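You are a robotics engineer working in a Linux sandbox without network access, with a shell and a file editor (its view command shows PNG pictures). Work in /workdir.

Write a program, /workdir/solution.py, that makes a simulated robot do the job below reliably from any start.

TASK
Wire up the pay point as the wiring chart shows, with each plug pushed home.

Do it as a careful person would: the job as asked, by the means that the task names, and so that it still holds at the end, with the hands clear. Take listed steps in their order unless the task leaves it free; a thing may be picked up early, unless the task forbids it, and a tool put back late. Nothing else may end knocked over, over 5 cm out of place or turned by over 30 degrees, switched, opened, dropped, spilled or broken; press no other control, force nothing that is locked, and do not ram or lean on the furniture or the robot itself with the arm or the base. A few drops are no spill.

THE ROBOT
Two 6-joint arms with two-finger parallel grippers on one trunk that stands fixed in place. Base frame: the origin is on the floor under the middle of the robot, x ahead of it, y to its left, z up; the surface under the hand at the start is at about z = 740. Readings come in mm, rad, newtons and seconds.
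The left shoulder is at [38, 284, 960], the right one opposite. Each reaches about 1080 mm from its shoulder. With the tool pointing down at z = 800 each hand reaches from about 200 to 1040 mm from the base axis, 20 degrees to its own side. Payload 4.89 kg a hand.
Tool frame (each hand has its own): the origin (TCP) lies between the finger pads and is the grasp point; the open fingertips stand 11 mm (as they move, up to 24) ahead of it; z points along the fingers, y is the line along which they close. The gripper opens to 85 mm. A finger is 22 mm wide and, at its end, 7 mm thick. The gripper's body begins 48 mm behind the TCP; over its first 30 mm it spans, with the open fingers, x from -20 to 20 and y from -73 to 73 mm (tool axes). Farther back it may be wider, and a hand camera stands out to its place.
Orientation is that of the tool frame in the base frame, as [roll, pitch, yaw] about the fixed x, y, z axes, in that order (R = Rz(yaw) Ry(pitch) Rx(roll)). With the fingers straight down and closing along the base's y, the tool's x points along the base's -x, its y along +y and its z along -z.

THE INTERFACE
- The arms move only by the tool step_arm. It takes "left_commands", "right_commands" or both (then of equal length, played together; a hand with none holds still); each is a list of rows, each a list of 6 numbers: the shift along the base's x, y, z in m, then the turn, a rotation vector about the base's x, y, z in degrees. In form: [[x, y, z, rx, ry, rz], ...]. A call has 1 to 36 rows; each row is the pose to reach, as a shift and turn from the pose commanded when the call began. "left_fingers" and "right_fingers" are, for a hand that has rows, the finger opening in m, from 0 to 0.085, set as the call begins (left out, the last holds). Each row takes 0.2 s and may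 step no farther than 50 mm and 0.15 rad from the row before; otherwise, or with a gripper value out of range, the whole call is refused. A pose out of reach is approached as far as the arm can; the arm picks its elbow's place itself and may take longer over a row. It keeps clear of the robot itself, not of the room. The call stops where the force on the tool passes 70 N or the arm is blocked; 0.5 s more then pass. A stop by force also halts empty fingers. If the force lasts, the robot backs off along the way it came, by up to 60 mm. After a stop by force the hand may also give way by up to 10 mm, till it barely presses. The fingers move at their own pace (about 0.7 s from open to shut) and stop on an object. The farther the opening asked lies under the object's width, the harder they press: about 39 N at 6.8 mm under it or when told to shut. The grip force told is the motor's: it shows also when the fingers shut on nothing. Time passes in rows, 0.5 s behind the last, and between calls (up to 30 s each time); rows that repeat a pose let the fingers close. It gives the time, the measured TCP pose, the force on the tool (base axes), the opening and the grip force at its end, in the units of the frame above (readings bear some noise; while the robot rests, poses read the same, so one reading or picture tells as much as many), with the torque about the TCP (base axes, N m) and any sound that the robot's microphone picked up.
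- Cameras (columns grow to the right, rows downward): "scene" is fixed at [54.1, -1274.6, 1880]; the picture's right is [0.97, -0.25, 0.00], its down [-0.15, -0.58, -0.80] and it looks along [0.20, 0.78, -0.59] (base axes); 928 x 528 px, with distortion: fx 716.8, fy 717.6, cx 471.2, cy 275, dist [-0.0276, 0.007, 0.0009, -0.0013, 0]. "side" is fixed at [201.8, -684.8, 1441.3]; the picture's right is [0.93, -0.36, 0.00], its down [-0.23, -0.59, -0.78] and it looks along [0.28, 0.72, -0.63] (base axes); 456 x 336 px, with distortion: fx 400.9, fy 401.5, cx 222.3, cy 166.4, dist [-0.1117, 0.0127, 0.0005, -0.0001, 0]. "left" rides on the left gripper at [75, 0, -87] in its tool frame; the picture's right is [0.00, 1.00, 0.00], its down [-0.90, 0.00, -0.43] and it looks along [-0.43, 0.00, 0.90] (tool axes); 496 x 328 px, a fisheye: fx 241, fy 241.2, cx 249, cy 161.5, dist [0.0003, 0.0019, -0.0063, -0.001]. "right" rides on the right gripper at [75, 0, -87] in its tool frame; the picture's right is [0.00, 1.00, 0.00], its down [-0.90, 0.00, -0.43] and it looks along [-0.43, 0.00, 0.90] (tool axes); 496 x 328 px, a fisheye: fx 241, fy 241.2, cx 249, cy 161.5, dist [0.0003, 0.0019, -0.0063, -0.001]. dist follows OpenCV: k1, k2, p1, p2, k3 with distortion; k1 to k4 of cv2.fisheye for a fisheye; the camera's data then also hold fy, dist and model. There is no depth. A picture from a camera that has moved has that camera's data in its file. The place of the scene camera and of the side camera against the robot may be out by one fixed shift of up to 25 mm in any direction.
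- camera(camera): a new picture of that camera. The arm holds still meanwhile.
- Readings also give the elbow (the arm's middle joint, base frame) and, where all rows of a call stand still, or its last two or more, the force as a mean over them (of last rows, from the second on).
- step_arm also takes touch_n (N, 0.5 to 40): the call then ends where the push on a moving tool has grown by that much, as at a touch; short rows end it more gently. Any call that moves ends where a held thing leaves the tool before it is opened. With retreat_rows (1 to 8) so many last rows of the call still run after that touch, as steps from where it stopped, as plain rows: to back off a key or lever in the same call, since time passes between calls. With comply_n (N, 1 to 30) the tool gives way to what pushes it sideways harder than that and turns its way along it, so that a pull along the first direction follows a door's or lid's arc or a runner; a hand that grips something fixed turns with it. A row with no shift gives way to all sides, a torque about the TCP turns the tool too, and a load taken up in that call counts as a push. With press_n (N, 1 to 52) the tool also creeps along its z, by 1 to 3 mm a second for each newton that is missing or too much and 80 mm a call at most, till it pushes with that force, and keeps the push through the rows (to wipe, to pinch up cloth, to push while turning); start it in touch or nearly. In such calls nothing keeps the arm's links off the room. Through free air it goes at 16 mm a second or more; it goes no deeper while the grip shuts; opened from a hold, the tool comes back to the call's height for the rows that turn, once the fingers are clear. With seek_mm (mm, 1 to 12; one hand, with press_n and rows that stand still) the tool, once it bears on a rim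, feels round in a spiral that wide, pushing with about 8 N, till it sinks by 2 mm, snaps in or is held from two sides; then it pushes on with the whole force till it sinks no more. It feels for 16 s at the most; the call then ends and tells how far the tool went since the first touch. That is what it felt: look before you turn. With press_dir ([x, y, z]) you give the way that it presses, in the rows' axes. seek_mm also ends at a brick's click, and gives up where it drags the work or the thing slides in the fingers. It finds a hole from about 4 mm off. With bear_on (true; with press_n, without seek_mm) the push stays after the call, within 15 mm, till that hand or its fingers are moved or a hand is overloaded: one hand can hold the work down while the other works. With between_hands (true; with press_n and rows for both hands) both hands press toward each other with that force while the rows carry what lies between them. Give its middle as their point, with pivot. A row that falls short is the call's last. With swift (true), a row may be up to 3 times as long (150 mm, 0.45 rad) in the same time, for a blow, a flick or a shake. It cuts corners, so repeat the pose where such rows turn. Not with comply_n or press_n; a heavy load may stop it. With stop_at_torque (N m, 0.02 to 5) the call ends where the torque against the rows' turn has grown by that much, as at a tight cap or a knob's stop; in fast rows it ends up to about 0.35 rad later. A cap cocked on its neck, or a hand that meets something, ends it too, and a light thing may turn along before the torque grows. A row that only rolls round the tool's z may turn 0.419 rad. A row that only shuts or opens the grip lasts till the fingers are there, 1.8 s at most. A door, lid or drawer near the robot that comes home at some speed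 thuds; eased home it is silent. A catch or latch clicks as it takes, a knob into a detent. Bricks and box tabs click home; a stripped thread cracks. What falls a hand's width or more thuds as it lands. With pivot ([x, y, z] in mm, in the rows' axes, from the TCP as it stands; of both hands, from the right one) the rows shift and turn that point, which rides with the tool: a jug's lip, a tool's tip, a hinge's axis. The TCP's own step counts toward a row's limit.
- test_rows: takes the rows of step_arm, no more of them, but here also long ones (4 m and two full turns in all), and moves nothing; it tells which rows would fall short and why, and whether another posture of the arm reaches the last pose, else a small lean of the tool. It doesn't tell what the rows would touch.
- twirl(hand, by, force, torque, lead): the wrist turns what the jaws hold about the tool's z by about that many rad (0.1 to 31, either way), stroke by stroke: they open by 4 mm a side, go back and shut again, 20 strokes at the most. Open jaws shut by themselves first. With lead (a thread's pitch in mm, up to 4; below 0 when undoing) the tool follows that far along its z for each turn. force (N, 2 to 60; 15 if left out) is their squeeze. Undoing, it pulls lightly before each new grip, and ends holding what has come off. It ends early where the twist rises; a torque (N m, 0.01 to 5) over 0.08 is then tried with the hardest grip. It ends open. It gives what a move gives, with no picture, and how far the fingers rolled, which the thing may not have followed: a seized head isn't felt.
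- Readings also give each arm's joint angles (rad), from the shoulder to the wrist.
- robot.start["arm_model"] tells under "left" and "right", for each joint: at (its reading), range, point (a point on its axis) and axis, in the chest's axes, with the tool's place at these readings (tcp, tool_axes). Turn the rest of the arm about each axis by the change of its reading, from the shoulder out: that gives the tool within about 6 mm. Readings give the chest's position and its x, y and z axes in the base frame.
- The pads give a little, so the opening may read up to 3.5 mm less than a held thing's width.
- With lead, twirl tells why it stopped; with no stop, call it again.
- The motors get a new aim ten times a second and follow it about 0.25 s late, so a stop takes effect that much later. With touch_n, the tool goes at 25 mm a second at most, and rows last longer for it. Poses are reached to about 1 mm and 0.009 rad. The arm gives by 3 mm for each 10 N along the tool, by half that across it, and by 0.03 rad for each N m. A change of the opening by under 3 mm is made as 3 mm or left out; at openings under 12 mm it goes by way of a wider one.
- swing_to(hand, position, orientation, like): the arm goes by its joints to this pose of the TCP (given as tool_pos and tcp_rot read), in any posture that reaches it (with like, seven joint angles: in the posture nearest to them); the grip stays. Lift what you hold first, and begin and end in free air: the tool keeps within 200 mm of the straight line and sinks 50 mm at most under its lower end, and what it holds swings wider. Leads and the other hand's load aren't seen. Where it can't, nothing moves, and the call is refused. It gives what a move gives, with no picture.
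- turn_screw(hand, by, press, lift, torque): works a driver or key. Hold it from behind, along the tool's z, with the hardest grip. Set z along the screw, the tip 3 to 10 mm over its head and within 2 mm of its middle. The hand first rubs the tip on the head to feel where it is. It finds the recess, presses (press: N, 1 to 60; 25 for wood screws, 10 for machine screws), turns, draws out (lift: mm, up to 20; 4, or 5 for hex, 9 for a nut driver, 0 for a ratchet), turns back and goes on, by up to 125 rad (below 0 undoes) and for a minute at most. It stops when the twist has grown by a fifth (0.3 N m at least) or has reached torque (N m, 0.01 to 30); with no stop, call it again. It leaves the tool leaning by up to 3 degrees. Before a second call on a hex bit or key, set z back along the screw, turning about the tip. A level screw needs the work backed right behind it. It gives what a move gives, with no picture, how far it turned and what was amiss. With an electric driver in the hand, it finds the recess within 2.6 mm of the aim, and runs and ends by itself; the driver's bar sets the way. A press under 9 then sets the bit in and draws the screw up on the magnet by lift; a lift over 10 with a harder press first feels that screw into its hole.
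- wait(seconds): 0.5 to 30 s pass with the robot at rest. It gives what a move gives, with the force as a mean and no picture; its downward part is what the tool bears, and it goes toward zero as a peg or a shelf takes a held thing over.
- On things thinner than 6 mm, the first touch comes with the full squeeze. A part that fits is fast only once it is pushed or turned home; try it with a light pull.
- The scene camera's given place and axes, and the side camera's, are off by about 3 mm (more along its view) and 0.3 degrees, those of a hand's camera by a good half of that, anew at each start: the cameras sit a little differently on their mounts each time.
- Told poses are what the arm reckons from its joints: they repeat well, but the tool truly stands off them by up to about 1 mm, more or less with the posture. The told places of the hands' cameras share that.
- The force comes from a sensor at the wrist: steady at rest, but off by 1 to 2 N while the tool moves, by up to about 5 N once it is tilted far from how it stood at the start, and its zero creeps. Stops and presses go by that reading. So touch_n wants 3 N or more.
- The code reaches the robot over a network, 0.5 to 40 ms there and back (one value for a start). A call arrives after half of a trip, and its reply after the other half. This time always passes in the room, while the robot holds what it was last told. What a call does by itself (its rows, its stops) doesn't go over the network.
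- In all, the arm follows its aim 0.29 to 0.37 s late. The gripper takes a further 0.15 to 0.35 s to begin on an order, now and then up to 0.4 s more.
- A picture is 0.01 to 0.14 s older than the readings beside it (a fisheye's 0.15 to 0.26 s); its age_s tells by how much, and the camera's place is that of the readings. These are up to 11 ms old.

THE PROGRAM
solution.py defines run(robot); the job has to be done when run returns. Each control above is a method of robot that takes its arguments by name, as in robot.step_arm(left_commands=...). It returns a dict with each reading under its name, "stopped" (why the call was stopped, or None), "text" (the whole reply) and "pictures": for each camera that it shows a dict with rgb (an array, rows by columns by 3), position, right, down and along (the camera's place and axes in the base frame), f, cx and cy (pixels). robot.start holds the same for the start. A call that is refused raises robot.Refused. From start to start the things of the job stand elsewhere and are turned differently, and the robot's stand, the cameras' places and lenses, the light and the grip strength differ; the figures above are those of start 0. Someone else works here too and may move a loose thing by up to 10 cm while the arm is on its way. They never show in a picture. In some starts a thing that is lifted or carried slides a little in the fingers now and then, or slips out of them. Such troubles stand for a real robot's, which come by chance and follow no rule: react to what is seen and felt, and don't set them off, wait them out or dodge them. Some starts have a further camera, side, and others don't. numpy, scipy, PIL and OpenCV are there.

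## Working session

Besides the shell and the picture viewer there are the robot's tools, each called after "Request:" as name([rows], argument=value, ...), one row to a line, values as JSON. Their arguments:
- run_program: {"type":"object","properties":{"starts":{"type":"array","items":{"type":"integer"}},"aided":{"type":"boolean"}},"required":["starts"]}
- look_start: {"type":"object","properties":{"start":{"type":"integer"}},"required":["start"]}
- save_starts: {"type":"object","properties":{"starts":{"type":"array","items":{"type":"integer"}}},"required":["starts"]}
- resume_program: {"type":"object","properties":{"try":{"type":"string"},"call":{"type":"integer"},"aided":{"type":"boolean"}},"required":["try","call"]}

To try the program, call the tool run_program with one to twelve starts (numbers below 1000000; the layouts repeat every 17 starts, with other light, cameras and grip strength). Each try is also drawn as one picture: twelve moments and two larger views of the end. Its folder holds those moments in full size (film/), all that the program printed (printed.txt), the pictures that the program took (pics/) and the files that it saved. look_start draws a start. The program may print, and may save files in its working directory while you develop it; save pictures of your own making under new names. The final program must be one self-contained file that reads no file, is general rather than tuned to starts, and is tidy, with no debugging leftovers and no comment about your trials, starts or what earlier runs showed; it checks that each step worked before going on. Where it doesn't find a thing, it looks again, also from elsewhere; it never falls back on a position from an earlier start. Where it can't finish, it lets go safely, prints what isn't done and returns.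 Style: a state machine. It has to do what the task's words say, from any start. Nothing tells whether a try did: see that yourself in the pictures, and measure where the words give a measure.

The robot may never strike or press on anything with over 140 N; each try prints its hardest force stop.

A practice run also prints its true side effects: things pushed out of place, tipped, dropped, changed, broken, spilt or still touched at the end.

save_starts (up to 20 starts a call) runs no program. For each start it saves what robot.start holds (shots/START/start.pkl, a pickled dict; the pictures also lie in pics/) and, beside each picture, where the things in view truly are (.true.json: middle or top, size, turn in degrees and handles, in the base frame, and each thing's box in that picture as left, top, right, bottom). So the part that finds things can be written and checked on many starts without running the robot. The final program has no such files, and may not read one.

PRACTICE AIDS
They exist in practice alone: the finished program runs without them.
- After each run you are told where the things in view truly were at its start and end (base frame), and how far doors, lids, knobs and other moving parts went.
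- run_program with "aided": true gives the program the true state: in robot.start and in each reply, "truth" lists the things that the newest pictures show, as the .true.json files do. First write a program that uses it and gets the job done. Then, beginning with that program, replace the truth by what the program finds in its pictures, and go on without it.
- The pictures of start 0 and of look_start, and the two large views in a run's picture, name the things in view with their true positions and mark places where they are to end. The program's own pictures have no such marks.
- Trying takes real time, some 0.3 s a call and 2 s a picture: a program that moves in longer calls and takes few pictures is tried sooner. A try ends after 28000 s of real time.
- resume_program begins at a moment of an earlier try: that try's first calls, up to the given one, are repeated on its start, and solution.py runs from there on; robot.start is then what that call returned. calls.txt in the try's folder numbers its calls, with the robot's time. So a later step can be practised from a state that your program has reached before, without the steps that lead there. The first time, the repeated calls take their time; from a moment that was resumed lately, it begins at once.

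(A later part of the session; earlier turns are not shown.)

```bash
cd /workdir && sed -n 1,420p src/p6*.py
```

```text
# ---------------------------------------------------------------- the job

MOST_ROUNDS = 50
HAUL_HEADINGS = (60, 0, -80)


class Job:
    """A state machine: each state does one step, checks it and returns the next state."""

    def __init__(self, robot):
        self.rig = Rig(robot)
        self.station = None
        self.overview, self.close_views, self.others = [], [], []
        self.hand = self.plug = self.socket = self.grip = None
        self.taken_at = None    # the hand's pose when it shut; None while it holds nothing
        self.rounds = 0
        self.dismissed = []     # plugs that proved false or out of reach as things lie now
        self.mishaps = []       # grips that did not work
        self.laid_at = []       # where plugs were taken from and laid down
        self.relaid = Counter()     # how often each lead was laid down since it last went in
        self.hauled = Counter()     # how often each lead was hauled out
        self.retried = []       # sockets whose plugs were tried by hand since the last pick-up

    def run(self):
        state = self.survey
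        while state:
            try:
                state = state()
            except Trouble as trouble:
                print("Setback:", trouble)
                self.rounds += 1
                state = self.recover if self.station and self.rounds < MOST_ROUNDS else self.give_up

    # ------------------------------------------------------------ getting about

    def look_both(self, x, ys, height, tilt):
        self.spread([Pose(np.array([x, y, TABLE + height]), 0, tilt) for y in ys])
        return [hand.view() for hand in self.rig.hands]

    def look_over_table(self, before, asides, height):
        places = [self.station.place(before, aside, height) for aside in asides]
        self.spread([Pose(place, self.station.front.heading) for place in places])
        return [TableView(hand.view(), self.station.front) for hand in self.rig.hands]

    def spread(self, poses):
        """Sends both hands to their poses, first one that stands in the other's way."""
        routes = {}
        for hand, pose in zip(self.rig.hands, poses):
            height = min(pose.height, TRAVEL)
            routes[hand] = [hand.pose.at_height(height), pose] if hand.pose.height < height else [pose]
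        for hand, other in zip(self.rig.hands, reversed(poses)):
            if hand.side * (hand.pose.tip[1] - other.tip[1]) < 220:
                hand.go(*routes[hand], opening=None if hand.pose.height < LOOK else FULLY_OPEN)
                routes[hand] = routes[hand][-1:]
        self.rig.move(routes, dict.fromkeys(routes, FULLY_OPEN))
        if any(np.linalg.norm(hand.pose.tip - route[-1].tip) > 8 for hand, route in routes.items()):
            raise Trouble("a hand did not get where it was sent")

    def route_to(self, pose, opening=FULLY_OPEN):
        return self.station.free_route(self.hand.pose, pose, opening)

    def way_out(self, hand, height):
        """Poses that lead a hand up to this height, if possible back along its fingers."""
        start = hand.pose
        out, level = start.drawn_back(HOVER), Pose(start.tip + HOVER * Z, start.heading)
        for first in (out, level, *(level.shifted(50 * bearing(way)) for way in (0, 90, -90, 180))):
            route = [first, replace(first, roll=0.0).at_height(max(first.height + 10, height))]
            if self.station.way_is_clear([start] * (first is not out) + route,
                                         hand.opening) and hand.reaches(route):
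                return route
        return [out]

    def withdraw(self, hand, height):
        """Draws an empty hand out from among the cords; where one holds it back, it gives way."""
        station, route = self.station, self.way_out(hand, height)
        for force in (7, 9, 12, 40):
            route = [pose for pose in route[:-1] if pose.height > hand.pose.height] + route[-1:]
            slack = hand.read("force")
            if hand.move(*route, step=12, touch_n=force):
                return
            eased = hand.pose.shifted(20 * unit(hand.read("force") - slack + 1e-6))
            if eased.height > 25 and station.way_is_clear([hand.pose, eased], hand.opening):
                hand.move(eased, step=10)
            elif station.room(hand.pose, hand.opening + 25) > 2:
                hand.grip(hand.opening + 25)

    def parked(self, hand):
        return Pose(np.array([340, self.station.middle[1] + hand.side * 490, TABLE + 430]))

    def hands_near(self, *places):
        return sorted(self.rig.hands, key=lambda hand: -hand.side * sum(place[1] for place in places))

    def work_with(self, hand):
        """Parks the other hand."""
        self.hand = next(other for other in self.rig.hands if other is not hand)
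        parked = self.parked(self.hand)
        if np.linalg.norm(self.hand.pose.tip - parked.tip) > 10:
            self.hand.go(*self.route_to(parked))
        self.hand = hand

    # ------------------------------------------------------------ choosing

    def candidates(self, finder, least):
        """For each lead that is not done, the plugs that the finder sees with at least this score."""
        leads = []
        for colour in filter(self.station.empty, COLOURS):
            plugs = [plug for plug in finder(self.overview, self.station, colour)
                     if plug.score >= least and not any(
                         other.colour == colour and np.linalg.norm(other.centre - plug.centre) < 15
                         for other in self.dismissed)]
            if plugs:
                leads.append(plugs[:len(self.station.empty(colour))])
        return leads

    def lead_cost(self, plugs):
        """First comes a lead that may fall, then a begun one, an uncovered one, one near the devices."""
        station, colour = self.station, plugs[0].colour
        loose = list(filter(station.empty, COLOURS))
        covered = any(is_covered(self.overview, plug, loose) for plug in plugs)
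        nearest = min(station.front.distance(plug.centre) for plug in plugs)
        return (3 * covered - 2 * len(station.filled(colour)) + nearest / 200 - plugs[-1].score
                - 4 * may_fall(self.overview, station, plugs))

    def plug_cost(self, plug, plugs):
        """A free plug comes first, one whose mate will land well, then one near the devices."""
        risk = sum(swing_risk(self.station, plug, mate, self.socket_for(plug, plugs))
                   for mate in plugs if mate is not plug)
        return (risk + 2 * is_covered(self.overview, plug, COLOURS) - 2 * min(plug.score, 1.0)
                + self.station.front.distance(plug.centre) / 100)

    def socket_for(self, plug, plugs):
        """Of a lead's two plugs, the one on the left as they lie goes to the socket on the left."""
        empty = self.station.empty(plug.colour)
        mates = [other for other in plugs if other is not plug]
        if mates:
            return empty[int((mates[0].centre - plug.centre) @ bearing(plug.heading + 90) > 0)]
        return min(empty, key=lambda socket: np.linalg.norm(socket.place - plug.centre))

    def before_socket(self, pose):
        seat = self.station.seat_pose(self.socket, self.plug, pose)
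        return seat.shifted(-(self.plug.shape.nose + 22) * self.station.front.inward)

    def reachable(self, grips):
        """The first of the grips that the hand can take and carry on with."""
        refused = []
        for grip in grips:
            pose = grip.pose
            if any(np.linalg.norm(pose.tip - other.tip) < 20
                   and np.linalg.norm(pose.angles - other.angles) < 5 for other in refused):
                continue
            turned = replace(pose, heading=pose.heading - 360 * np.sign(pose.heading))
            for start in [pose] + [turned] * bool(abs(pose.heading) > 150):
                route = self.route_to(start.drawn_back(HOVER), grip.opening) + [start]
                end = self.before_socket(start) if grip.ready else start.at_height(CARRY)
                route += self.station.carry_route(start, end) + [end.at_height(TRAVEL)]
                if self.hand.reaches(route):
                    return replace(grip, pose=start)
            refused.append(pose)
            if len(refused) == 60:
                break
        return None

    def lift_off(self):
        """The poses that draw the held plug out from under a cord, where there is room for that."""
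        start = self.hand.pose
        route = [start.shifted(3 * Z), start.shifted(3 * Z + self.grip.back_out)]
        if (start.height < 15 and self.grip.back_out.any()
                and self.station.way_is_clear(route, self.hand.opening) and self.hand.reaches(route)):
            return route
        return [start]

    def landings(self):
        """Bare spots for the held plug, the best first, each with a pose that brings it there.

        A plug that stands on edge is tipped over, and a lead that has been laid down again and
        again is drawn straight.
        """
        hand, station, front, start = self.hand, self.station, self.station.front, self.hand.pose
        reach = (self.plug.centre - self.taken_at.tip) @ frame(self.taken_at.heading)
        facing = wrap(self.plug.heading + start.heading - self.taken_at.heading)
        plug = replace(self.plug, centre=start.tip + frame(start.heading) @ reach,
                       heading=np.clip(facing, -100, 100))
        self.laid_at.append(plug.centre)
        for anchor in station.filled(plug.colour) if self.relaid[plug.colour] % 3 == 2 else ():
            side = np.sign((self.socket.place - anchor.place) @ front.left)
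            plug = replace(plug, centre=anchor.place - 150 * front.inward + 380 * side * front.left,
                           heading=80 * side)
        on_edge = plug.shape.flat and hand.holds(ON_EDGE.width)
        rolls = (-1) ** self.relaid[plug.colour] * np.array([50, -50, 35, -35, 0] if on_edge else [0])
        headings = (start.heading + plug.heading - facing, start.heading)
        for place in free_places(self.overview, station, plug, self.others, self.laid_at[-4:], 38):
            for roll, heading in itertools.product(rolls, headings):
                yield place, Pose(place - frame(heading) @ reach, heading, start.tilt, roll)

    def draggings(self):
        """The same for a plug that trails far behind the fingers, and is dragged to the spot."""
        station, start, centre = self.station, self.hand.pose, self.plug.centre
        self.laid_at.append(centre)
        back = unit((start.tip - centre) * [1, 1, 0])
        aim = replace(self.plug, centre=start.tip + 120 * back)
        for place in free_places(self.overview, station, aim, [], self.laid_at[-4:], 60):
            way = unit((place - centre) * [1, 1, 0])
            bend = np.degrees(np.arctan2(np.cross(back, way)[2], back @ way))
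            end = Pose(place + self.grip.trail * way, start.heading + bend, start.tilt)
            beyond = station.aside(end.tip) - np.clip(station.aside(end.tip), -520, 520)
            yield place, station.within(end.shifted(-beyond * station.front.left), 90, station.depth - 60)

    def haul_route(self):
        """Poses that lead the held plug high up beside the devices, where the table is bare."""
        station, start = self.station, self.hand.pose
        side = np.sign(sum(station.aside(socket.place) for socket in station.sockets
                           if socket.colour == self.socket.colour))
        foot = station.place(130, 420 * side, 0)
        top = Pose(foot + X * cramped(foot - 25 * X), HAUL_HEADINGS[self.hauled[self.socket.colour] % 3] * side,
                   start.tilt)
        for height in (540, 460, 380):
            route = station.carry_route(start, start)[:-2] + [top.at_height(height)]
            if self.hand.reaches(route):
                return route
        return [start]

    def unplug(self, hand):
        """Takes the plug at the socket and draws it back; False if none is there or it stays in."""
        station, socket, heard = self.station, self.socket, self.rig.heard
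        self.plug = plug = station.seated_plug(socket)
        pose = Pose(plug.along(plug.shape.length / 2 - GRIP_DEPTH - 3) - 5 * Z, plug.heading, GRIP_TILT)
        self.grip = grip = Grip(pose, plug.shape.width + 14)
        self.work_with(hand)
        socket.filled = False
        hand.go(*self.route_to(pose.drawn_back(HOVER), grip.opening), opening=grip.opening, step=30)
        hand.move(pose, step=5, touch_n=4)
        hand.grip(0)
        if hand.holds(plug.shape.width):
            self.taken_at = hand.pose
            hand.move(self.before_socket(hand.pose), step=3)
            socket.filled = not hand.holds(plug.shape.width)
        heard["pop"] = max(heard["pop"] - (not socket.filled), 0)
        return hand.holds(plug.shape.width)

    # ------------------------------------------------------------ states

    def survey(self):
        """Finds the devices and their sockets, and reads the chart."""
        for x in (345, 420, 300):
            tops = self.look_both(x, (170, -170), 280, 0)
            front = find_front(tops)
            if front:
                break
        else:
            raise Trouble("the pay point was not found")
        face = front.point[0]
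        self.spread([Pose(np.array([face - 20, y, TABLE + 275]), 0, 58) for y in (130, -130)])
        charts, fronts = [], []
        for hand in self.rig.hands:
            picture = hand.picture()
            hand.lens = locate_lens(picture)
            charts.append(hand.view(picture))
        for back, height in ((76, 125), (95, 140), (60, 150)):
            for ys in ((270, -60), (165, -165), (60, -270)):
                fronts += self.look_both(max(face - back, 424), ys, height, 33)
            found = find_sockets(fronts[-6:], front) or find_sockets(fronts, front)
            if found:
                break
        else:
            raise Trouble("the sockets were not all found")
        front, sockets = found
        hub, devices = split_off_hub(sockets)
        wiring = read_chart(charts, fronts, front, hub, devices)
        for ys in ((230, -70), (70, -230), (150, -150)):
            if not wiring:
                charts += self.look_both(face + 20, ys, 320, 48)
                wiring = read_chart(charts, fronts, front, hub, devices)
        if not wiring:
            raise Trouble("the chart could not be read")
        for number, (socket, (colour, device)) in enumerate(zip(hub, wiring), 1):
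            socket.colour = device.colour = colour
            socket.on_hub = True
            socket.name, device.name = f"hub socket {number}", f"the {colour} lead's device"
        depth = table_depth([TableView(top, front) for top in tops], front)
        self.station = Station(front, sockets, depth)
        return self.find

    def find(self):
        """Looks over the table and picks the next plug and its socket."""
        station = self.station
        if self.rig.heard["pop"] or not station.empty():
            return self.inspect
        self.rounds += 1
        if self.rounds > MOST_ROUNDS:
            return self.give_up
        shift, self.overview = -station.middle[1] / 2, []
        for before, asides, height in ((165, (170, -170), 280), (170, (270, -60), 180),
                                       (170, (60, -270), 180), (50, (170, -170), 220)):
            self.overview += self.look_over_table(before, np.add(asides, shift), height)
            leads = self.candidates(loose_plugs, 0.85)
            if leads:
                break
        begun = sorted((socket for socket in station.filled() if station.empty(socket.colour)),
                       key=lambda socket: self.hauled[socket.colour])
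        if not leads and (not begun or self.hauled[begun[0].colour]):
            leads = self.candidates(hidden_plugs, 0) or self.candidates(loose_plugs, 0)
        if begun and not leads:
            self.socket = begun[0]
            return self.haul
        if not leads:
            self.dismissed.clear()
            self.rounds += 5
            raise Trouble("no plug was found that can be taken")
        plugs = min(leads, key=self.lead_cost)
        self.plug = min(plugs, key=lambda plug: self.plug_cost(plug, plugs))
        self.others = [plug for plug in itertools.chain(*leads) if plug is not self.plug]
        self.socket = self.socket_for(self.plug, plugs)
        self.dismissed.append(self.plug)
        return self.examine

    def examine(self):
        """Looks at the plug closely from three sides."""
        station, plug, front = self.station, self.plug, self.station.front
        above = Pose(plug.centre + 25 * front.inward, front.heading).at_height(LOOK)
        above = station.within(above, 40, station.depth - 50)
        third = above.shifted(front.inward * (60 if front.distance(above.tip) > 150 else -60))
        for hand in self.hands_near(plug.centre, self.socket.place):
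            self.work_with(hand)
            first, second = (above.shifted(aside * hand.side * front.left) for aside in (48, -48))
            if hand.reaches(self.route_to(first) + [second, third]):
                break
        else:
            return self.find
        self.close_views = []
        for pose in (first, second, third):
            hand.go(*self.route_to(pose), opening=FULLY_OPEN)
            self.close_views.append(TableView(hand.view(), front))
        if plug.score == 0:
            return self.choose
        self.plug = plug = measure_plug(self.close_views, plug)
        if plug.score < 0.6:
            return self.find
        for socket in station.sockets:
            if np.linalg.norm(station.seated_plug(socket).along(-10) - plug.centre) < 24:
                self.socket = socket
                return self.replug if socket in station.empty(plug.colour) else self.find
        return self.choose

    def choose(self):
        """Picks a hand and a grip, if possible one with which the plug can go straight in."""
        station, plug = self.station, self.plug
        grips = [grip for grip in grips_for(plug, station, self.close_views)
                 if all(np.linalg.norm(grip.pose.tip - other.pose.tip) > 8 for other in self.mishaps)]
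        can_rake = plug.score > 0 and station.front.distance(plug.centre) < 45 and station.rake_pose(plug)
        if can_rake:
            grips = [grip for grip in grips
                     if not grip.pose.roll or grip.on_body and not self.mishaps]
        anchors = station.filled(plug.colour)
        if anchors:
            grips = [grip for grip in grips if self.relaid[plug.colour] < (5 if grip.ready else 3)
                     and (self.hauled[plug.colour] or grip.trail <= SHORT_TRAIL and grip.cost < 5)]
        by_use = sorted(self.rig.hands, key=lambda hand: hand is not self.hand)
        for ready, hands in ((True, by_use), (False, self.hands_near(plug.centre))):
            some = [grip for grip in grips if grip.ready == ready]
            for hand in hands if some else ():
                self.work_with(hand)
                self.grip = self.reachable(some)
                if self.grip:
                    return self.grasp
        self.mishaps.clear()
        if anchors and not (can_rake and self.hauled[plug.colour] % 2):
            self.socket = anchors[0]
            return self.haul
        return self.rake if can_rake else self.find

    def rake(self):
        """Draws a plug that lies too near the devices for a grip out with the shut fingertips."""
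        front, pose = self.station.front, self.station.rake_pose(self.plug)
        self.work_with(self.hands_near(self.plug.centre)[0])
        hand = self.hand
        hand.go(*self.route_to(pose.drawn_back(HOVER), 0), opening=0, step=30)
        hand.move(pose.drawn_back(-6), step=4, settle=0, touch_n=4)
        hand.move(hand.pose.shifted(-26 * front.inward), step=2, press_n=5, press_dir=[0, 0, -1])
        hand.move(hand.pose.drawn_back(HOVER), step=12)
        self.mishaps.clear()
        self.dismissed.clear()
        return self.find

    def grasp(self):
        """Feels down to the table on both sides of the plug or its cord, and shuts the fingers."""
        hand, grip, plug = self.hand, self.grip, self.plug
        self.dismissed.pop()
        hand.go(*self.route_to(grip.pose.drawn_back(HOVER), grip.opening), opening=grip.opening, step=30)
        if grip.on_body:
            seen = fit_plug([TableView(hand.view(), self.station.front)], plug)
            if seen.score < 0.4 or np.linalg.norm(seen.centre - plug.centre) > 5:
                raise Trouble(f"the {plug.colour} plug is no longer where it was seen")
        self.mishaps.append(grip)
        self.retried.clear()
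        if hand.move(grip.pose.drawn_back(7), step=5, touch_n=5):
            hand.touch(grip.pose.shifted(-7 * Z))
        short = hand.pose.height - grip.pose.height
        if short > (4.5 if grip.on_body else 2.5):
            raise Trouble(f"a finger met something beside the {plug.colour} plug")
        if grip.on_body and abs(grip.pose.roll) > 6:
            hand.grip(plug.shape.width + 3.5)
            hand.touch(hand.pose.shifted(-7 * Z))
        elif grip.on_body:
            hand.move(hand.pose.at_height(max(hand.pose.height + 1.5, OVER_CORDS * grip.over_cords)))
        hand.grip(0)
        shape = self.socket.shape
        least, most = (shape.height - 2, np.hypot(shape.width, shape.height)) if grip.on_body else (1, 9)
        if not least < hand.opening < most:
            raise Trouble(f"the fingers shut to {hand.opening:.0f} mm at the {plug.colour} plug")
        self.taken_at = hand.pose
        self.mishaps.clear()
        self.dismissed.clear()
        return self.carry if grip.ready and short < 2 and hand.holds(shape.width) else self.lay_down

    def carry(self):
        """Brings the plug before its socket."""
        hand, route = self.hand, self.lift_off()
        route += self.station.carry_route(route[-1], self.before_socket(self.taken_at))
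```

```bash
cd /workdir && sed -n 417,560p src/p6.py; cat src/dev.py
```

```text
    def carry(self):
        """Brings the plug before its socket."""
        hand, route = self.hand, self.lift_off()
        route += self.station.carry_route(route[-1], self.before_socket(self.taken_at))
        arrived = hand.lead(route, min(6 + 2 * self.relaid[self.plug.colour], 14))
        if not hand.holds(self.plug.shape.width):
            raise Trouble(f"the {self.plug.colour} plug slipped in the fingers")
        if not arrived:
            raise Trouble(f"the {self.plug.colour} lead was held back on its way")
        return self.insert

    def insert(self):
        """Pushes the plug in until it snaps, feeling for the socket if it doesn't go at once."""
        hand, socket, front = self.hand, self.socket, self.station.front
        seat = self.station.seat_pose(socket, self.plug, self.taken_at)
        point = socket.place + socket.shape.nose * front.inward - seat.tcp
        for _, place, _ in spot_sockets(hand.view(), front, socket.place, 8, 8, [socket.shape])[:1]:
            seat = seat.shifted(front.left * ((place - socket.place) @ front.left))
        heard, way = self.rig.heard, front.inward
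        heard["snap"] = 0
        hand.move(seat.shifted(-(socket.shape.nose + 6) * way), step=5, touch_n=5)
        hand.touch(seat.shifted(12 * way))
        touched = hand.pose
        hand.push(seat, way, 30)
        if not heard["snap"] and (hand.pose.tip - touched.tip) @ way < 2:
            hand.feel_round(way, point)
            hand.push(hand.pose, way, 30)

        def stuck():
            travel = (hand.pose.tip - touched.tip) @ way
            return not heard["snap"] and travel < socket.shape.nose + 2

        first = Z if self.plug.pitch > 3 or hand.pose.height < seat.height - 2 else -Z
        for by in (3, 3, -3, -3, -3, -3):
            if stuck():
                hand.sway(by * first, way, 28)
        if stuck():
            hand.push(hand.pose, way, 40)
        if not heard["snap"]:
            hand.move(hand.pose.shifted(-35 * way), step=4)
            raise Trouble(f"the {socket.colour} plug did not go into {socket.name}")
        socket.filled, self.relaid[socket.colour] = True, 0
        return self.release

    def release(self):
        """Lets go and draws the hand back."""
        self.taken_at = None
        self.hand.grip(self.hand.opening + 10)
        self.withdraw(self.hand, LOOK + 5 if self.socket.filled else TRAVEL)
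        return self.find

    def lay_down(self):
        """Lays the held plug on a bare spot, from where it can be taken anew."""
        hand, station = self.hand, self.station
        away = self.lift_off()
        for place, pose in self.draggings() if self.grip.trail > SHORT_TRAIL else self.landings():
            route = away + station.carry_route(away[-1], pose.at_height(25))
            if station.room(pose.at_height(5), FLAT.width + 10) > 3 and hand.reaches(
                    route + [pose.at_height(5), replace(pose, roll=0.0).at_height(TRAVEL)]):
                self.laid_at.append(place)
                hand.lead(route, 6)
                break
        self.relaid[self.plug.colour] += 1
        down = hand.pose.at_height(hand.pose.on_table(hand.opening + 10).height + 2)
        if hand.opening > 1 and hand.pose.height > down.height and station.way_is_clear(
                [hand.pose, down], hand.opening):
            hand.move(down, step=3, touch_n=4)
        return self.release

    def recover(self):
        """After a setback: lays down what is held, or lets go, and begins the round anew."""
        if self.taken_at and self.hand.opening > 1:
            return self.lay_down
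        self.taken_at = None
        for hand in self.rig.hands:
            if hand.pose.height < TRAVEL - 5:
                hand.grip(max(hand.opening, min(hand.opening + 8, 25)))
                self.withdraw(hand, TRAVEL)
        return self.find

    def inspect(self):
        """Looks down on the plugs in their sockets; a doubt or a pop has one tried by hand."""
        station, front = self.station, self.station.front
        views = [view for asides in ((250, -70), (70, -250))
                 for view in self.look_over_table(-45, asides, 200)]

        def gap(socket):
            seated = station.seated_plug(socket)
            view = min(views, key=lambda view: np.linalg.norm(view.origin - socket.place))
            seen = fit_plug([view], seated)
            return np.linalg.norm(seated.centre - seen.centre) if seen.score > 0.5 else np.inf

        gaps = {socket: gap(socket) for socket in station.filled() if socket not in self.retried}
        if gaps and (self.rig.heard["pop"] or max(gaps.values()) > 5):
            self.socket = max(gaps, key=gaps.get)
            return self.replug
        self.rig.heard["pop"] = 0
        return self.find if station.empty() else self.finish

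    def replug(self):
        """Draws a doubtful plug back, if it is there, to push it in anew."""
        self.retried.append(self.socket)
        return self.insert if self.unplug(self.hands_near(self.socket.place)[0]) else self.release

    def haul(self):
        """Frees a plug that can't be taken: the lead is hauled out by its other plug, which goes back."""
        station, colour = self.station, self.socket.colour
        self.hauled[colour], self.relaid[colour] = self.hauled[colour] + 1, 0
        self.dismissed.clear()
        self.mishaps.clear()
        ends = [socket.place - station.middle for socket in station.sockets if socket.colour == colour]
        if not self.unplug(self.hands_near(*ends)[0]):
            return self.release
        start, route = self.hand.pose, self.haul_route()
        self.hand.lead(route, 9)
        arrived = self.hand.lead(route[-2::-1] + [start], 9)
        if not (arrived and self.hand.holds(self.plug.shape.width)):
            raise Trouble(f"the {colour} plug did not get back to {self.socket.name}")
        return self.insert

    def finish(self):
        self.spread([self.parked(hand) for hand in self.rig.hands])
        print("All leads are plugged in as the chart shows.")

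    def give_up(self):
        """Lets go, takes the hands away and tells what is left to do."""
        try:
            if self.taken_at and self.hand.opening > 1:
                self.lay_down()
                self.release()
            if self.station:
                self.spread([self.parked(hand) for hand in self.rig.hands])
        except Trouble as trouble:
            print("Setback:", trouble)
        missing = [socket.name for socket in self.station.empty()] if self.station else ["any socket"]
        print("Not done: no plug in " + ", ".join(missing) if missing else "Not done: the last check")


def run(robot):
    Job(robot).run()


# ======== development wrapper
import pickle as _pk, time as _t, builtins as _b, traceback as _tb
_log=open('log.txt','w'); _shots=[]; _T0=_t.time()
np.set_printoptions(suppress=True,linewidth=200,precision=1)
def L(*a): _b.print(*a,file=_log,flush=True)
def S(*a): L('>>',*a)
def I(v): return '('+','.join('%d'%round(float(x)) for x in v)+')'
def F(v): return '('+','.join('%.1f'%float(x) for x in v)+')'
def print(*a): S('PRINT',*a); _b.print(*a)
class _Spy:
    def __init__(s,r): s.r=r; s.start=r.start; s.Refused=r.Refused; s.last=r.start; s.n=0; s.state=''; s.job=None; s.truth=[]; s.tests=0; s.stage=[]
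    def camera(s,camera):
        o=s.r.camera(camera=camera); s.n+=1; p=dict(o['pictures'][camera]); j=s.job
        p.update(cam=camera,tag=s.state,n=s.n,truth=o.get('truth'),read={k:v for k,v in s.last.items() if k not in('pictures','text','truth')},lens=[h.lens for h in j.rig.hands if h.name==camera][0],
                 colour=j.plug and j.plug.colour, plug=j.plug and (j.plug.centre,j.plug.heading,j.plug.pitch,j.plug.roll), front=j.station and (j.station.front.point,j.station.front.heading,j.station.depth),
                 socks=j.station and [(k.place,k.colour,k.filled,k.on_hub) for k in j.station.sockets], taken=j.taken_at and (j.taken_at.tip,*j.taken_at.angles))
        _shots.append(p); s.truth=o.get('truth') or []; L('   #%d pic[%d]'%(s.n,len(_shots)-1),camera); return o
    def test_rows(s,**k):
        o=s.r.test_rows(**k); s.n+=1
        if 'fall short' in o['text']: s.tests+=1; L('   test:',o['text'][:200].replace('\n',' / '))
        return o
    def step_arm(s,**k):
        t=_t.time(); o=s.r.step_arm(**k); s.n+=1; s.last=o; j=s.job; s.truth=o.get('truth') or s.truth
        hs=[h for h in('left','right') if h+'_commands' in k]; h=hs[0]
        txt=' / '.join(l[:90] for l in o['text'].split('\n') if l and not l.startswith(('t:','left_','right_','chest','left joints','right joints')))
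        R=Rotation.from_euler('xyz',o[h+'_tcp_rot']).as_matrix(); tip=np.array(o[h+'_tool_pos'])+FINGERTIP*R[:,2]; e=Rotation.from_matrix(R*[-1,1,-1]).as_euler('ZXY',degrees=True)[[0,2,1]]*[1,-1,1]
        tr=[]
        if j.plug and o.get('truth') and len(hs)==1:
            tr=[(t['centre'],t['yaw'],t['tilt']) for t in o['truth'] if t['name']==j.plug.colour+' plug' and np.linalg.norm(t['centre']-tip)<(30 if j.grip and j.grip.on_body else 150)]
        L('   #%d t%.0f r%.1f'%(s.n,o['t'],_t.time()-t),'both' if len(hs)>1 else h[0],len(k[h+'_commands']),tip,e,'F',np.array(o[h+'_force']).round(),'w',o[h+'_gripper_width'],*tr,txt)
        heard=[l for l in o['text'].split('\n') if l.startswith('heard')]
        if s.state=='insert': s.stage.append('%s%s'%(k.get('touch_n') or ('seek' if 'seek_mm' in k else 'SW' if 'press_n' in k else '-'),'*' if heard else ''))
        if heard and (s.state!='insert' or heard!=['heard: snap']): S('HEARD',s.state,'#%d'%s.n,heard)
        if o['stopped'] and 'touch_n' not in k and 'seek_mm' not in k: S('STOP',s.state,'#%d'%s.n,txt[:150])
        return o
def _true(colour,near):
    T=[t for t in _spy.truth if t['name']==colour+' plug']
    return min(T,key=lambda t:np.linalg.norm(t['centre']-near)) if T else None
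def _err(p):
    mid=p.along((p.shape.nose-BOOT)/2); t=_true(p.colour,mid)
    if not t: return ''
    return 'err'+F((mid-t['centre'])@frame(p.heading))+' %.0f pitch%d'%((p.heading-t['yaw'])%180-90,t['tilt']-90)
_fit=fit_plug
def fit_plug(views,plug,free=False):
    p=_fit(views,plug,free); L('   fit',len(views),free,p.colour,p.centre,np.array([p.heading,p.pitch,p.roll]),'%.2f'%p.score,_err(p))
    if _spy.state=='inspect': _spy.stage.append('%s%.1f/%.2f'%(p.colour[0],(p.centre-plug.centre)[0],p.score))
    return p
def run(robot):
    global _spy
    _spy=_Spy(robot); job=Job(_spy); _spy.job=job
    def report(name,nxt,n0):
        p,g,h=job.plug,job.grip,job.hand
        if name=='survey' and job.station: S('station',F(job.station.middle),'%.2f'%job.station.front.heading,job.station.depth)
        if name=='find' and nxt=='examine': S('\n#%d t%.0f'%(n0,_spy.last['t']),p.colour,I([*p.centre[:2],p.heading]),'%.1f'%p.score,'->hub' if job.socket.on_hub else '->dev','views%d'%len(job.overview) if len(job.overview)>2 else '')
        if name=='examine': S('%.2f'%p.score,'EDGE' if p.shape is ON_EDGE else '','' if abs(p.raised)+abs(p.pitch)<.5 else 'RAISED'+F([p.raised,p.pitch]),_err(p) if nxt=='choose' else 'DISMISS')
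        if name=='choose': S(*([h.name[0].upper(),'ready' if g.ready else 'HIGH' if g.over_cords else 'BODY' if g.on_body else 'PINCH','d%d'%np.linalg.norm((p.along(p.shape.length/2)-g.pose.tip)[:2]),'o%d'%g.opening,I(g.pose.angles),'c%.1f'%g.cost,'back' if g.back_out.any() else ''] if nxt=='grasp' else ['NOGRIP']),'tests%d'%_spy.tests if _spy.tests else '')
        if name=='grasp': S('w%.1f'%h.opening,'z%.1f'%h.pose.height)
        if name=='carry' and nxt=='insert':
            t=_true(p.colour,h.pose.tip)
            if t:
                seat=job.station.seat_pose(job.socket,p,job.taken_at); want=job.station.seated_plug(job.socket).along((p.shape.nose-BOOT)/2)+h.pose.tip-seat.tip
                S('inhand'+F(t['centre']-want),'%d,%d'%(t['yaw']%180-90,t['tilt']-90))
        if name in('insert','inspect'): S(name[:3],' '.join(_spy.stage[2*(name=='insert'):]))
        if name=='insert' and _true(p.colour,h.pose.tip): t=_true(p.colour,h.pose.tip); S('z%d,%d'%(t['centre'][2]-782,t['tilt']-90))
        if name in('replug','rake','haul'): S(name.upper(),job.socket.name,'w%.1f'%h.opening)
        if name=='lay_down': S('LAY',I(job.laid_at[-2][:2]),I(job.laid_at[-1][:2]),'at',I([*h.pose.tip[:2],h.pose.height,*h.pose.angles]),'w%.1f'%h.opening)
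    def wrapst(name):
        f=getattr(job,name)
        def g():
            _spy.state=name; _spy.tests=0; _spy.stage=[]; n0=_spy.n; L('==',name,'t%.0f real%.0f'%(_spy.last['t'],_t.time()-_T0)); o=None
            try: o=f(); return o
            finally:
                try: report(name,getattr(o,'state',''),n0)
                except Exception: L('report failed',_tb.format_exc()[-200:])
        g.state=name; setattr(job,name,g)
    for n in 'survey find examine rake choose grasp carry insert release lay_down recover inspect replug haul finish give_up'.split(): wrapst(n)
    if 'CASES' in globals():
        c=min(CASES,key=lambda c:abs(c['t']-robot.start['t'])); S('case',c['name'],robot.start['t'])
        job.station=Station(Front(np.array(c['front'][0]),c['front'][1]),[Socket(np.array(p),FLAT if k in('blue','white') else ROUND,k+('hub' if h else 'dev'),k,h,f) for p,k,f,h in c['socks']],300.)
        for h in job.rig.hands: h.lens=np.array(c['lens'][h.name])
        job.hand=job.rig.hands[0]; job.survey=job.find; job.rounds=MOST_ROUNDS-c['rounds']; exec(c['code'],globals(),{'job':job})
    try: job.run()
    except Exception: S(_tb.format_exc()); _b.print(_tb.format_exc()[-600:])
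    finally:
        _pk.dump(_shots,open('shots.pkl','wb')); S('\nEND t%.0f real%.0f'%(_spy.last['t'],_t.time()-_T0))
```

```bash
cd /workdir && cat src/p3.py
```

```text
# ---------------------------------------------------------------- plugs and cords

BOOT = 10.0
CORD_RADIUS = 2.0
MAP_STEP = 1.5
CIRCLE = np.array([bearing(angle)[:2] for angle in range(15, 360, 30)])
COLOURS = ("blue", "red", "yellow", "white")
TINTS = {"blue": (-0.48, 0.64), "red": (0.82, 0.0), "yellow": (0.13, -1.05)}


@dataclass(frozen=True, eq=False)
class Plug:
    colour: str
    shape: Shape
    centre: np.ndarray
    heading: float
    pitch: float = 0.0
    roll: float = 0.0
    score: float = 0.0

    @property
    def axes(self):
        return frame(self.heading, self.pitch, self.roll)

    def along(self, distance):
        return self.centre + distance * self.axes[:, 0]

    def takes_up(self, places):
        local = (places - self.centre) @ frame(self.heading)
        return (np.abs(local[..., 0] + 7) < 36) & (np.abs(local[..., 1]) < self.shape.width * 0.8)

    @property
    def raised(self):
        return self.centre[2] - TABLE - self.shape.height / 2

    def end_for_end(self):
        return replace(self, heading=wrap(self.heading + 180), pitch=-self.pitch, roll=-self.roll)

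    def laid_flat(self, shape):
        centre = np.r_[self.centre[:2], TABLE + shape.height / 2]
        return Plug(self.colour, shape, centre, self.heading)

    def parts(self):
        return [self.body(), self.boot(), self.nose()]

    def ring(self, at, section):
        return self.centre + np.c_[np.full(len(section), at), section] @ self.axes.T

    def body(self):
        half = np.array([self.shape.width, self.shape.height]) / 2
        section = (np.sign(CIRCLE) * (half - 2.5) + 2.5 * CIRCLE) if self.shape.flat else half * CIRCLE
        return np.vstack([self.ring(end * (self.shape.length / 2 - 0.6), section) for end in (1, -1)])

    def nose(self):
        end, section = self.shape.length / 2, CIRCLE * [5.2 if self.shape.flat else 3.5, 3.5]
        return np.vstack([self.ring(end, section), self.ring(end + self.shape.nose, section)])

    def boot(self):
        end = -self.shape.length / 2
        return np.vstack([self.ring(end, 4 * CIRCLE), self.ring(end - BOOT, 2.8 * CIRCLE)])


class TableView(View):
    """A view of the table before the devices, with how much of each lead's colour each pixel has."""

    def __init__(self, view, front):
        vars(self).update(vars(view))
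        rows, columns = self.rgb.shape[:2]
        rays = self.ray(np.dstack(np.meshgrid(np.arange(columns), np.arange(rows))))
        reach = (TABLE - self.origin[2]) / np.minimum(rays[..., 2], -1e-3)
        distance = front.distance(self.origin + rays * reach[..., None])
        self.usable = (distance > 9) & (reach < 800) & ~self.own_gripper()
        middle = self.usable & (distance < 290) & (reach < 650)
        tint = chroma(self.rgb)
        tint -= np.median(tint[middle] if middle.any() else tint.reshape(-1, 3), 0)
        strength = np.linalg.norm(tint[..., :2], axis=2) + 1e-6
        size = int(np.clip(self.focal[0] * 60 / (self.origin[2] - TABLE), 25, 91)) | 1
        plain = self.usable & (strength < 0.2) & (tint[..., 2] > -1.1)
        on_table = ndimage.uniform_filter(plain * 1.0, size) > 0.35 * ndimage.uniform_filter(
            self.usable * 1.0, size)
        nearest = ndimage.distance_transform_edt(~plain, return_distances=False, return_indices=True)
        levels = np.clip(tint[..., 2][tuple(nearest)] * 80 + 128, 0, 255).astype(np.uint8)
        ground = (cv2.medianBlur(levels, size) - 128.0) / 80
        self.amounts = {"white": np.clip((np.exp(tint[..., 2] - ground) - 1.12) / 0.8, 0, 3)
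                        * np.clip((0.4 - strength) / 0.12, 0, 1) * on_table}
        for colour, pure in TINTS.items():
            amount = np.maximum(tint[..., :2] @ pure, 0) / np.dot(pure, pure)
            alike = amount * np.linalg.norm(pure) / strength
            self.amounts[colour] = amount * np.clip((alike - 0.78) / 0.12, 0, 1)
        self.amounts["blue"] *= on_table | (self.amounts["blue"] > 0.7)
        self.amounts = {colour: (amount * self.usable).astype(np.float32)
                        for colour, amount in self.amounts.items()}
        self.cord_level = np.interp(self.origin[2] - TABLE, (200, 390), (0.45, 0.24))

    def own_gripper(self):
        """The dark parts of the picture that hang together with its lower rim."""
        light = cv2.GaussianBlur(self.rgb.max(2), (0, 0), 1)
        dark = light < 0.36 * np.percentile(light, 70)
        labels, _ = ndimage.label(dark)
        return ndimage.binary_dilation(np.isin(labels, labels[-1][dark[-1]]), iterations=2)


def table_patch(middle, depth, width, height):
    corner = np.r_[middle[0] + depth / 2, middle[1] + width / 2, TABLE + height]
    return grid(corner, -Y * MAP_STEP, -X * MAP_STEP, int(width / MAP_STEP), int(depth / MAP_STEP))


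def table_depth(views, front):
    """How far the table's near edge, the first sharp change all along it, lies before the devices."""
    places = grid(np.r_[front.point[:2], TABLE] - 150 * front.inward + 400 * front.left,
                  -4 * front.left, -2 * front.inward, 200, 130)
    changes = []
    for view in views:
        tint = view.sample(places, chroma(view.rgb)) * [2, 2, 1]
        seen = view.sample(places, view.usable.astype(np.float32))[:-4] > 0.5
        changes.append(seen * np.linalg.norm(tint[4:] - tint[:-4], axis=-1))
    profile = np.percentile(np.max(changes, 0), 30, axis=1)
    return 158.0 + 2 * np.argmax(profile >= min(0.25, profile.max()))


@functools.cache
def plug_kernel(shape, heading):
    """Weights that tell a plug, with its cord behind it, from the table around it."""
    offsets = grid([39, 39, 0], -Y * MAP_STEP, -X * MAP_STEP, 53, 53)
    along, aside = offsets @ bearing(heading), np.abs(offsets @ bearing(heading + 90))
    end, side = np.abs(along) - shape.length / 2, aside - shape.width / 2
    core = (end < -1.5) & (side < -1.5)
    flanks = (end < 1) & (side > 4.5) & (side < 9)
    ends = (end > 5) & (end < 14) & (side < 3) & ((along > 0) | (aside > 6.5))
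    line = (end > 3) & (end < 22) & (aside < 2.5)
    parts = ((core, 1), (flanks, -0.6), (ends, -0.5),
             (line & (along < 0), 0.5), (line & (along > 0), -0.4))
    return sum(weight * part / part.sum() for part, weight in parts).astype(np.float32)


def spot_plugs(view, colour, shape, middle, depth, width):
    """Likely plugs of one colour in a window on the table, best first."""
    places = table_patch(middle, depth, width, shape.height * 0.6)
    amount = np.minimum(view.sample(places, view.amounts[colour]), 1)
    thick = np.nonzero(cv2.GaussianBlur(amount, (0, 0), 2.5) > 0.42)
    headings = np.arange(-180, 180, 10)
    kernels = np.array([plug_kernel(shape, heading).ravel() for heading in headings])
    windows = np.lib.stride_tricks.sliding_window_view(np.pad(amount, 26), (53, 53))[thick]
    scores = windows.reshape(-1, kernels.shape[1]) @ kernels.T
    places, best, found = places[thick], scores.max(1), []
    while best.max(initial=0) > 0.55 and len(found) < 5:
        at = best.argmax()
        plug = Plug(colour, shape, np.r_[places[at, :2], TABLE + shape.height / 2],
                    float(headings[scores[at].argmax()]), score=float(best[at]))
        found.append(plug)
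        best[plug.takes_up(places)] = 0
    return found


def cover(outline, pixels):
    """How much of each pixel lies within the convex hull of the outline's points."""
    hull = outline[cv2.convexHull(outline.astype(np.float32), returnPoints=False)[:, 0]]
    sides = np.roll(hull, -1, 0) - hull
    normals = np.c_[sides[:, 1], -sides[:, 0]] / (np.linalg.norm(sides, axis=1)[:, None] + 1e-9)
    outside = (pixels @ normals.T - (hull * normals).sum(1)).max(1)
    return 0.5 - 0.5 * np.tanh(outside / 1.5)


def draw_plug(view, plug, pixels):
    body = plug.body()
    shown = cover(view.project(body), pixels)
    if plug.colour == "white" and plug.shape.flat:
        shown = 0.15 * shown + 0.85 * cover(view.project(body[body[:, 2] > np.median(body[:, 2])]), pixels)
    return np.maximum(shown, cover(view.project(plug.boot()), pixels))


def stencil(view, parts, margin):
    """The pixels that show these convex parts, or lie within a margin in mm of them."""
    mask = np.ones(view.rgb.shape[:2], np.uint8)
    for part in parts:
        cv2.fillConvexPoly(mask, cv2.convexHull(view.project(part).round().astype(np.int32)), 0)
    scale = view.focal[0] / np.linalg.norm(parts[0][0] - view.origin)
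    return cv2.distanceTransform(mask, cv2.DIST_L2, 3) <= margin * scale


def fit_plug(views, plug, free=False):
    """The pose that matches the plug's outline best; its score is the share that is matched.

    Its height and lean stay as they are unless they are set free, which takes two views.
    """
    windows = []
    for view in views:
        others = sum(view.amounts[colour] for colour in COLOURS if colour != plug.colour)
        hidden = ndimage.binary_dilation(others > 0.55, iterations=2) | ~view.usable
        if (view.origin - plug.along(plug.shape.length / 2)) @ plug.axes[:, 0] > -40:
            hidden |= stencil(view, [plug.nose()], 1)
        rows, columns = np.nonzero(stencil(view, [plug.body(), plug.boot()], 4) & ~hidden)
        if len(rows) > 50:
            seen = view.amounts[plug.colour][rows, columns]
            seen = np.minimum(seen / max(np.percentile(seen, 70), 0.5), 1)
            windows.append((view, np.c_[columns, rows], seen))
    if not windows:
        return replace(plug, score=0.0)
    stiffness = np.array([0.4, 0.1, 0.06]) * (1 if free else 100)

    def posed(change):
        return replace(plug, centre=plug.centre + change[:3], heading=plug.heading + change[3],
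                       pitch=plug.pitch + change[4], roll=plug.roll + change[5])

    def misfit(change):
        errors = [draw_plug(view, posed(change), pixels) - seen for view, pixels, seen in windows]
        return np.concatenate(errors + [stiffness * change[[2, 4, 5]]])

    fitted = posed(least_squares(misfit, np.zeros(6), x_scale=[1, 1, 1, 4, 4, 8], ftol=1e-4,
                                 max_nfev=25).x)
    drawn = np.concatenate([draw_plug(view, fitted, pixels) for view, pixels, _ in windows])
    seen = np.concatenate([seen for _, _, seen in windows])
    return replace(fitted, score=np.minimum(drawn, seen).sum() / np.maximum(drawn, seen).sum())


def measure_plug(views, guess):
    """The plug near a guess that close views show best; it lies flat unless it clearly doesn't."""
    def off(plug, other=guess):
        return np.linalg.norm((plug.centre - other.centre)[:2])

    def fitted(plug):
        return fit_plug(views, fit_plug(views, plug, free=True), free=True)

    def merit(plug):
        behind, ahead = (len(follow_cord(views, way, 20)) for way in (plug, plug.end_for_end()))
        return plug.score + (behind - ahead) / 50

    spots, starts = [], []
    for view in views:
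        spots += spot_plugs(view, guess.colour, guess.shape, guess.centre, 90, 90)
    for spot in sorted(spots, key=lambda spot: off(spot) / 50 - spot.score):
        if all(off(spot, other) > 12 or abs(wrap(spot.heading - other.heading)) > 40
               for other in starts):
            starts.append(spot)
    plug = max(map(fitted, starts[:3] or [guess]), key=lambda plug: merit(plug) - off(plug) / 250)
    if merit(plug) < 0.94:
        others = [plug.end_for_end()] + [plug.laid_flat(ON_EDGE)] * plug.shape.flat
        plug = max([plug, *map(fitted, others)], key=merit)
    level = fit_plug(views, plug.laid_flat(plug.shape))
    return level if plug.raised < 1.1 or level.score > plug.score else plug


def lead_image(view, colour, without=None):
    """Over 1 where the view shows a lead of this colour, leaving one plug out."""
    image = view.amounts[colour] / np.float32(view.cord_level + 0.12 * (colour == "white"))
    if without and colour in (without.colour, "white"):
        image *= ~stencil(view, without.parts(), 2)
    return image


def clutter(views, places, colours=COLOURS, without=None):
    """Whether any of the views shows a lead of these colours at the places."""
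    shown = np.zeros(places.shape[:-1], bool)
    for view, colour in itertools.product(views, colours):
        shown |= view.sample(places, lead_image(view, colour, without)) > 1
    return shown


def cord_heading(views, colour, place, heading, spread):
    """The way near this heading in which a cord runs on from a place, or None if none does."""
    bends = np.arange(-spread, spread + 1, 4)
    ways = np.array([bearing(heading + bend) for bend in bends])
    places = place + ways[:, None] * np.arange(3, 20)[:, None]
    seen = np.minimum([view.sample(places, view.amounts[colour]) / 0.55 for view in views], 1)
    best = np.argmax((seen.mean(0) ** 2).mean(1) - np.abs(bends) / 300)
    return heading + bends[best] if seen[:, best].max(0).mean() > 0.45 else None


def follow_cord(views, plug, length):
    """Places on the cord behind a plug, 5 mm apart, and the headings there toward the plug."""
    place = np.r_[plug.along(-plug.shape.length / 2 - 3)[:2], TABLE + 2 * CORD_RADIUS]
    cord, heading = [], plug.heading + 180
    while len(cord) < length / 5:
        heading = cord_heading(views, plug.colour, place, heading, 24)
        if heading is None:
            break
        place = place + 5 * bearing(heading)
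        cord.append((place, heading - 180))
    return cord
```

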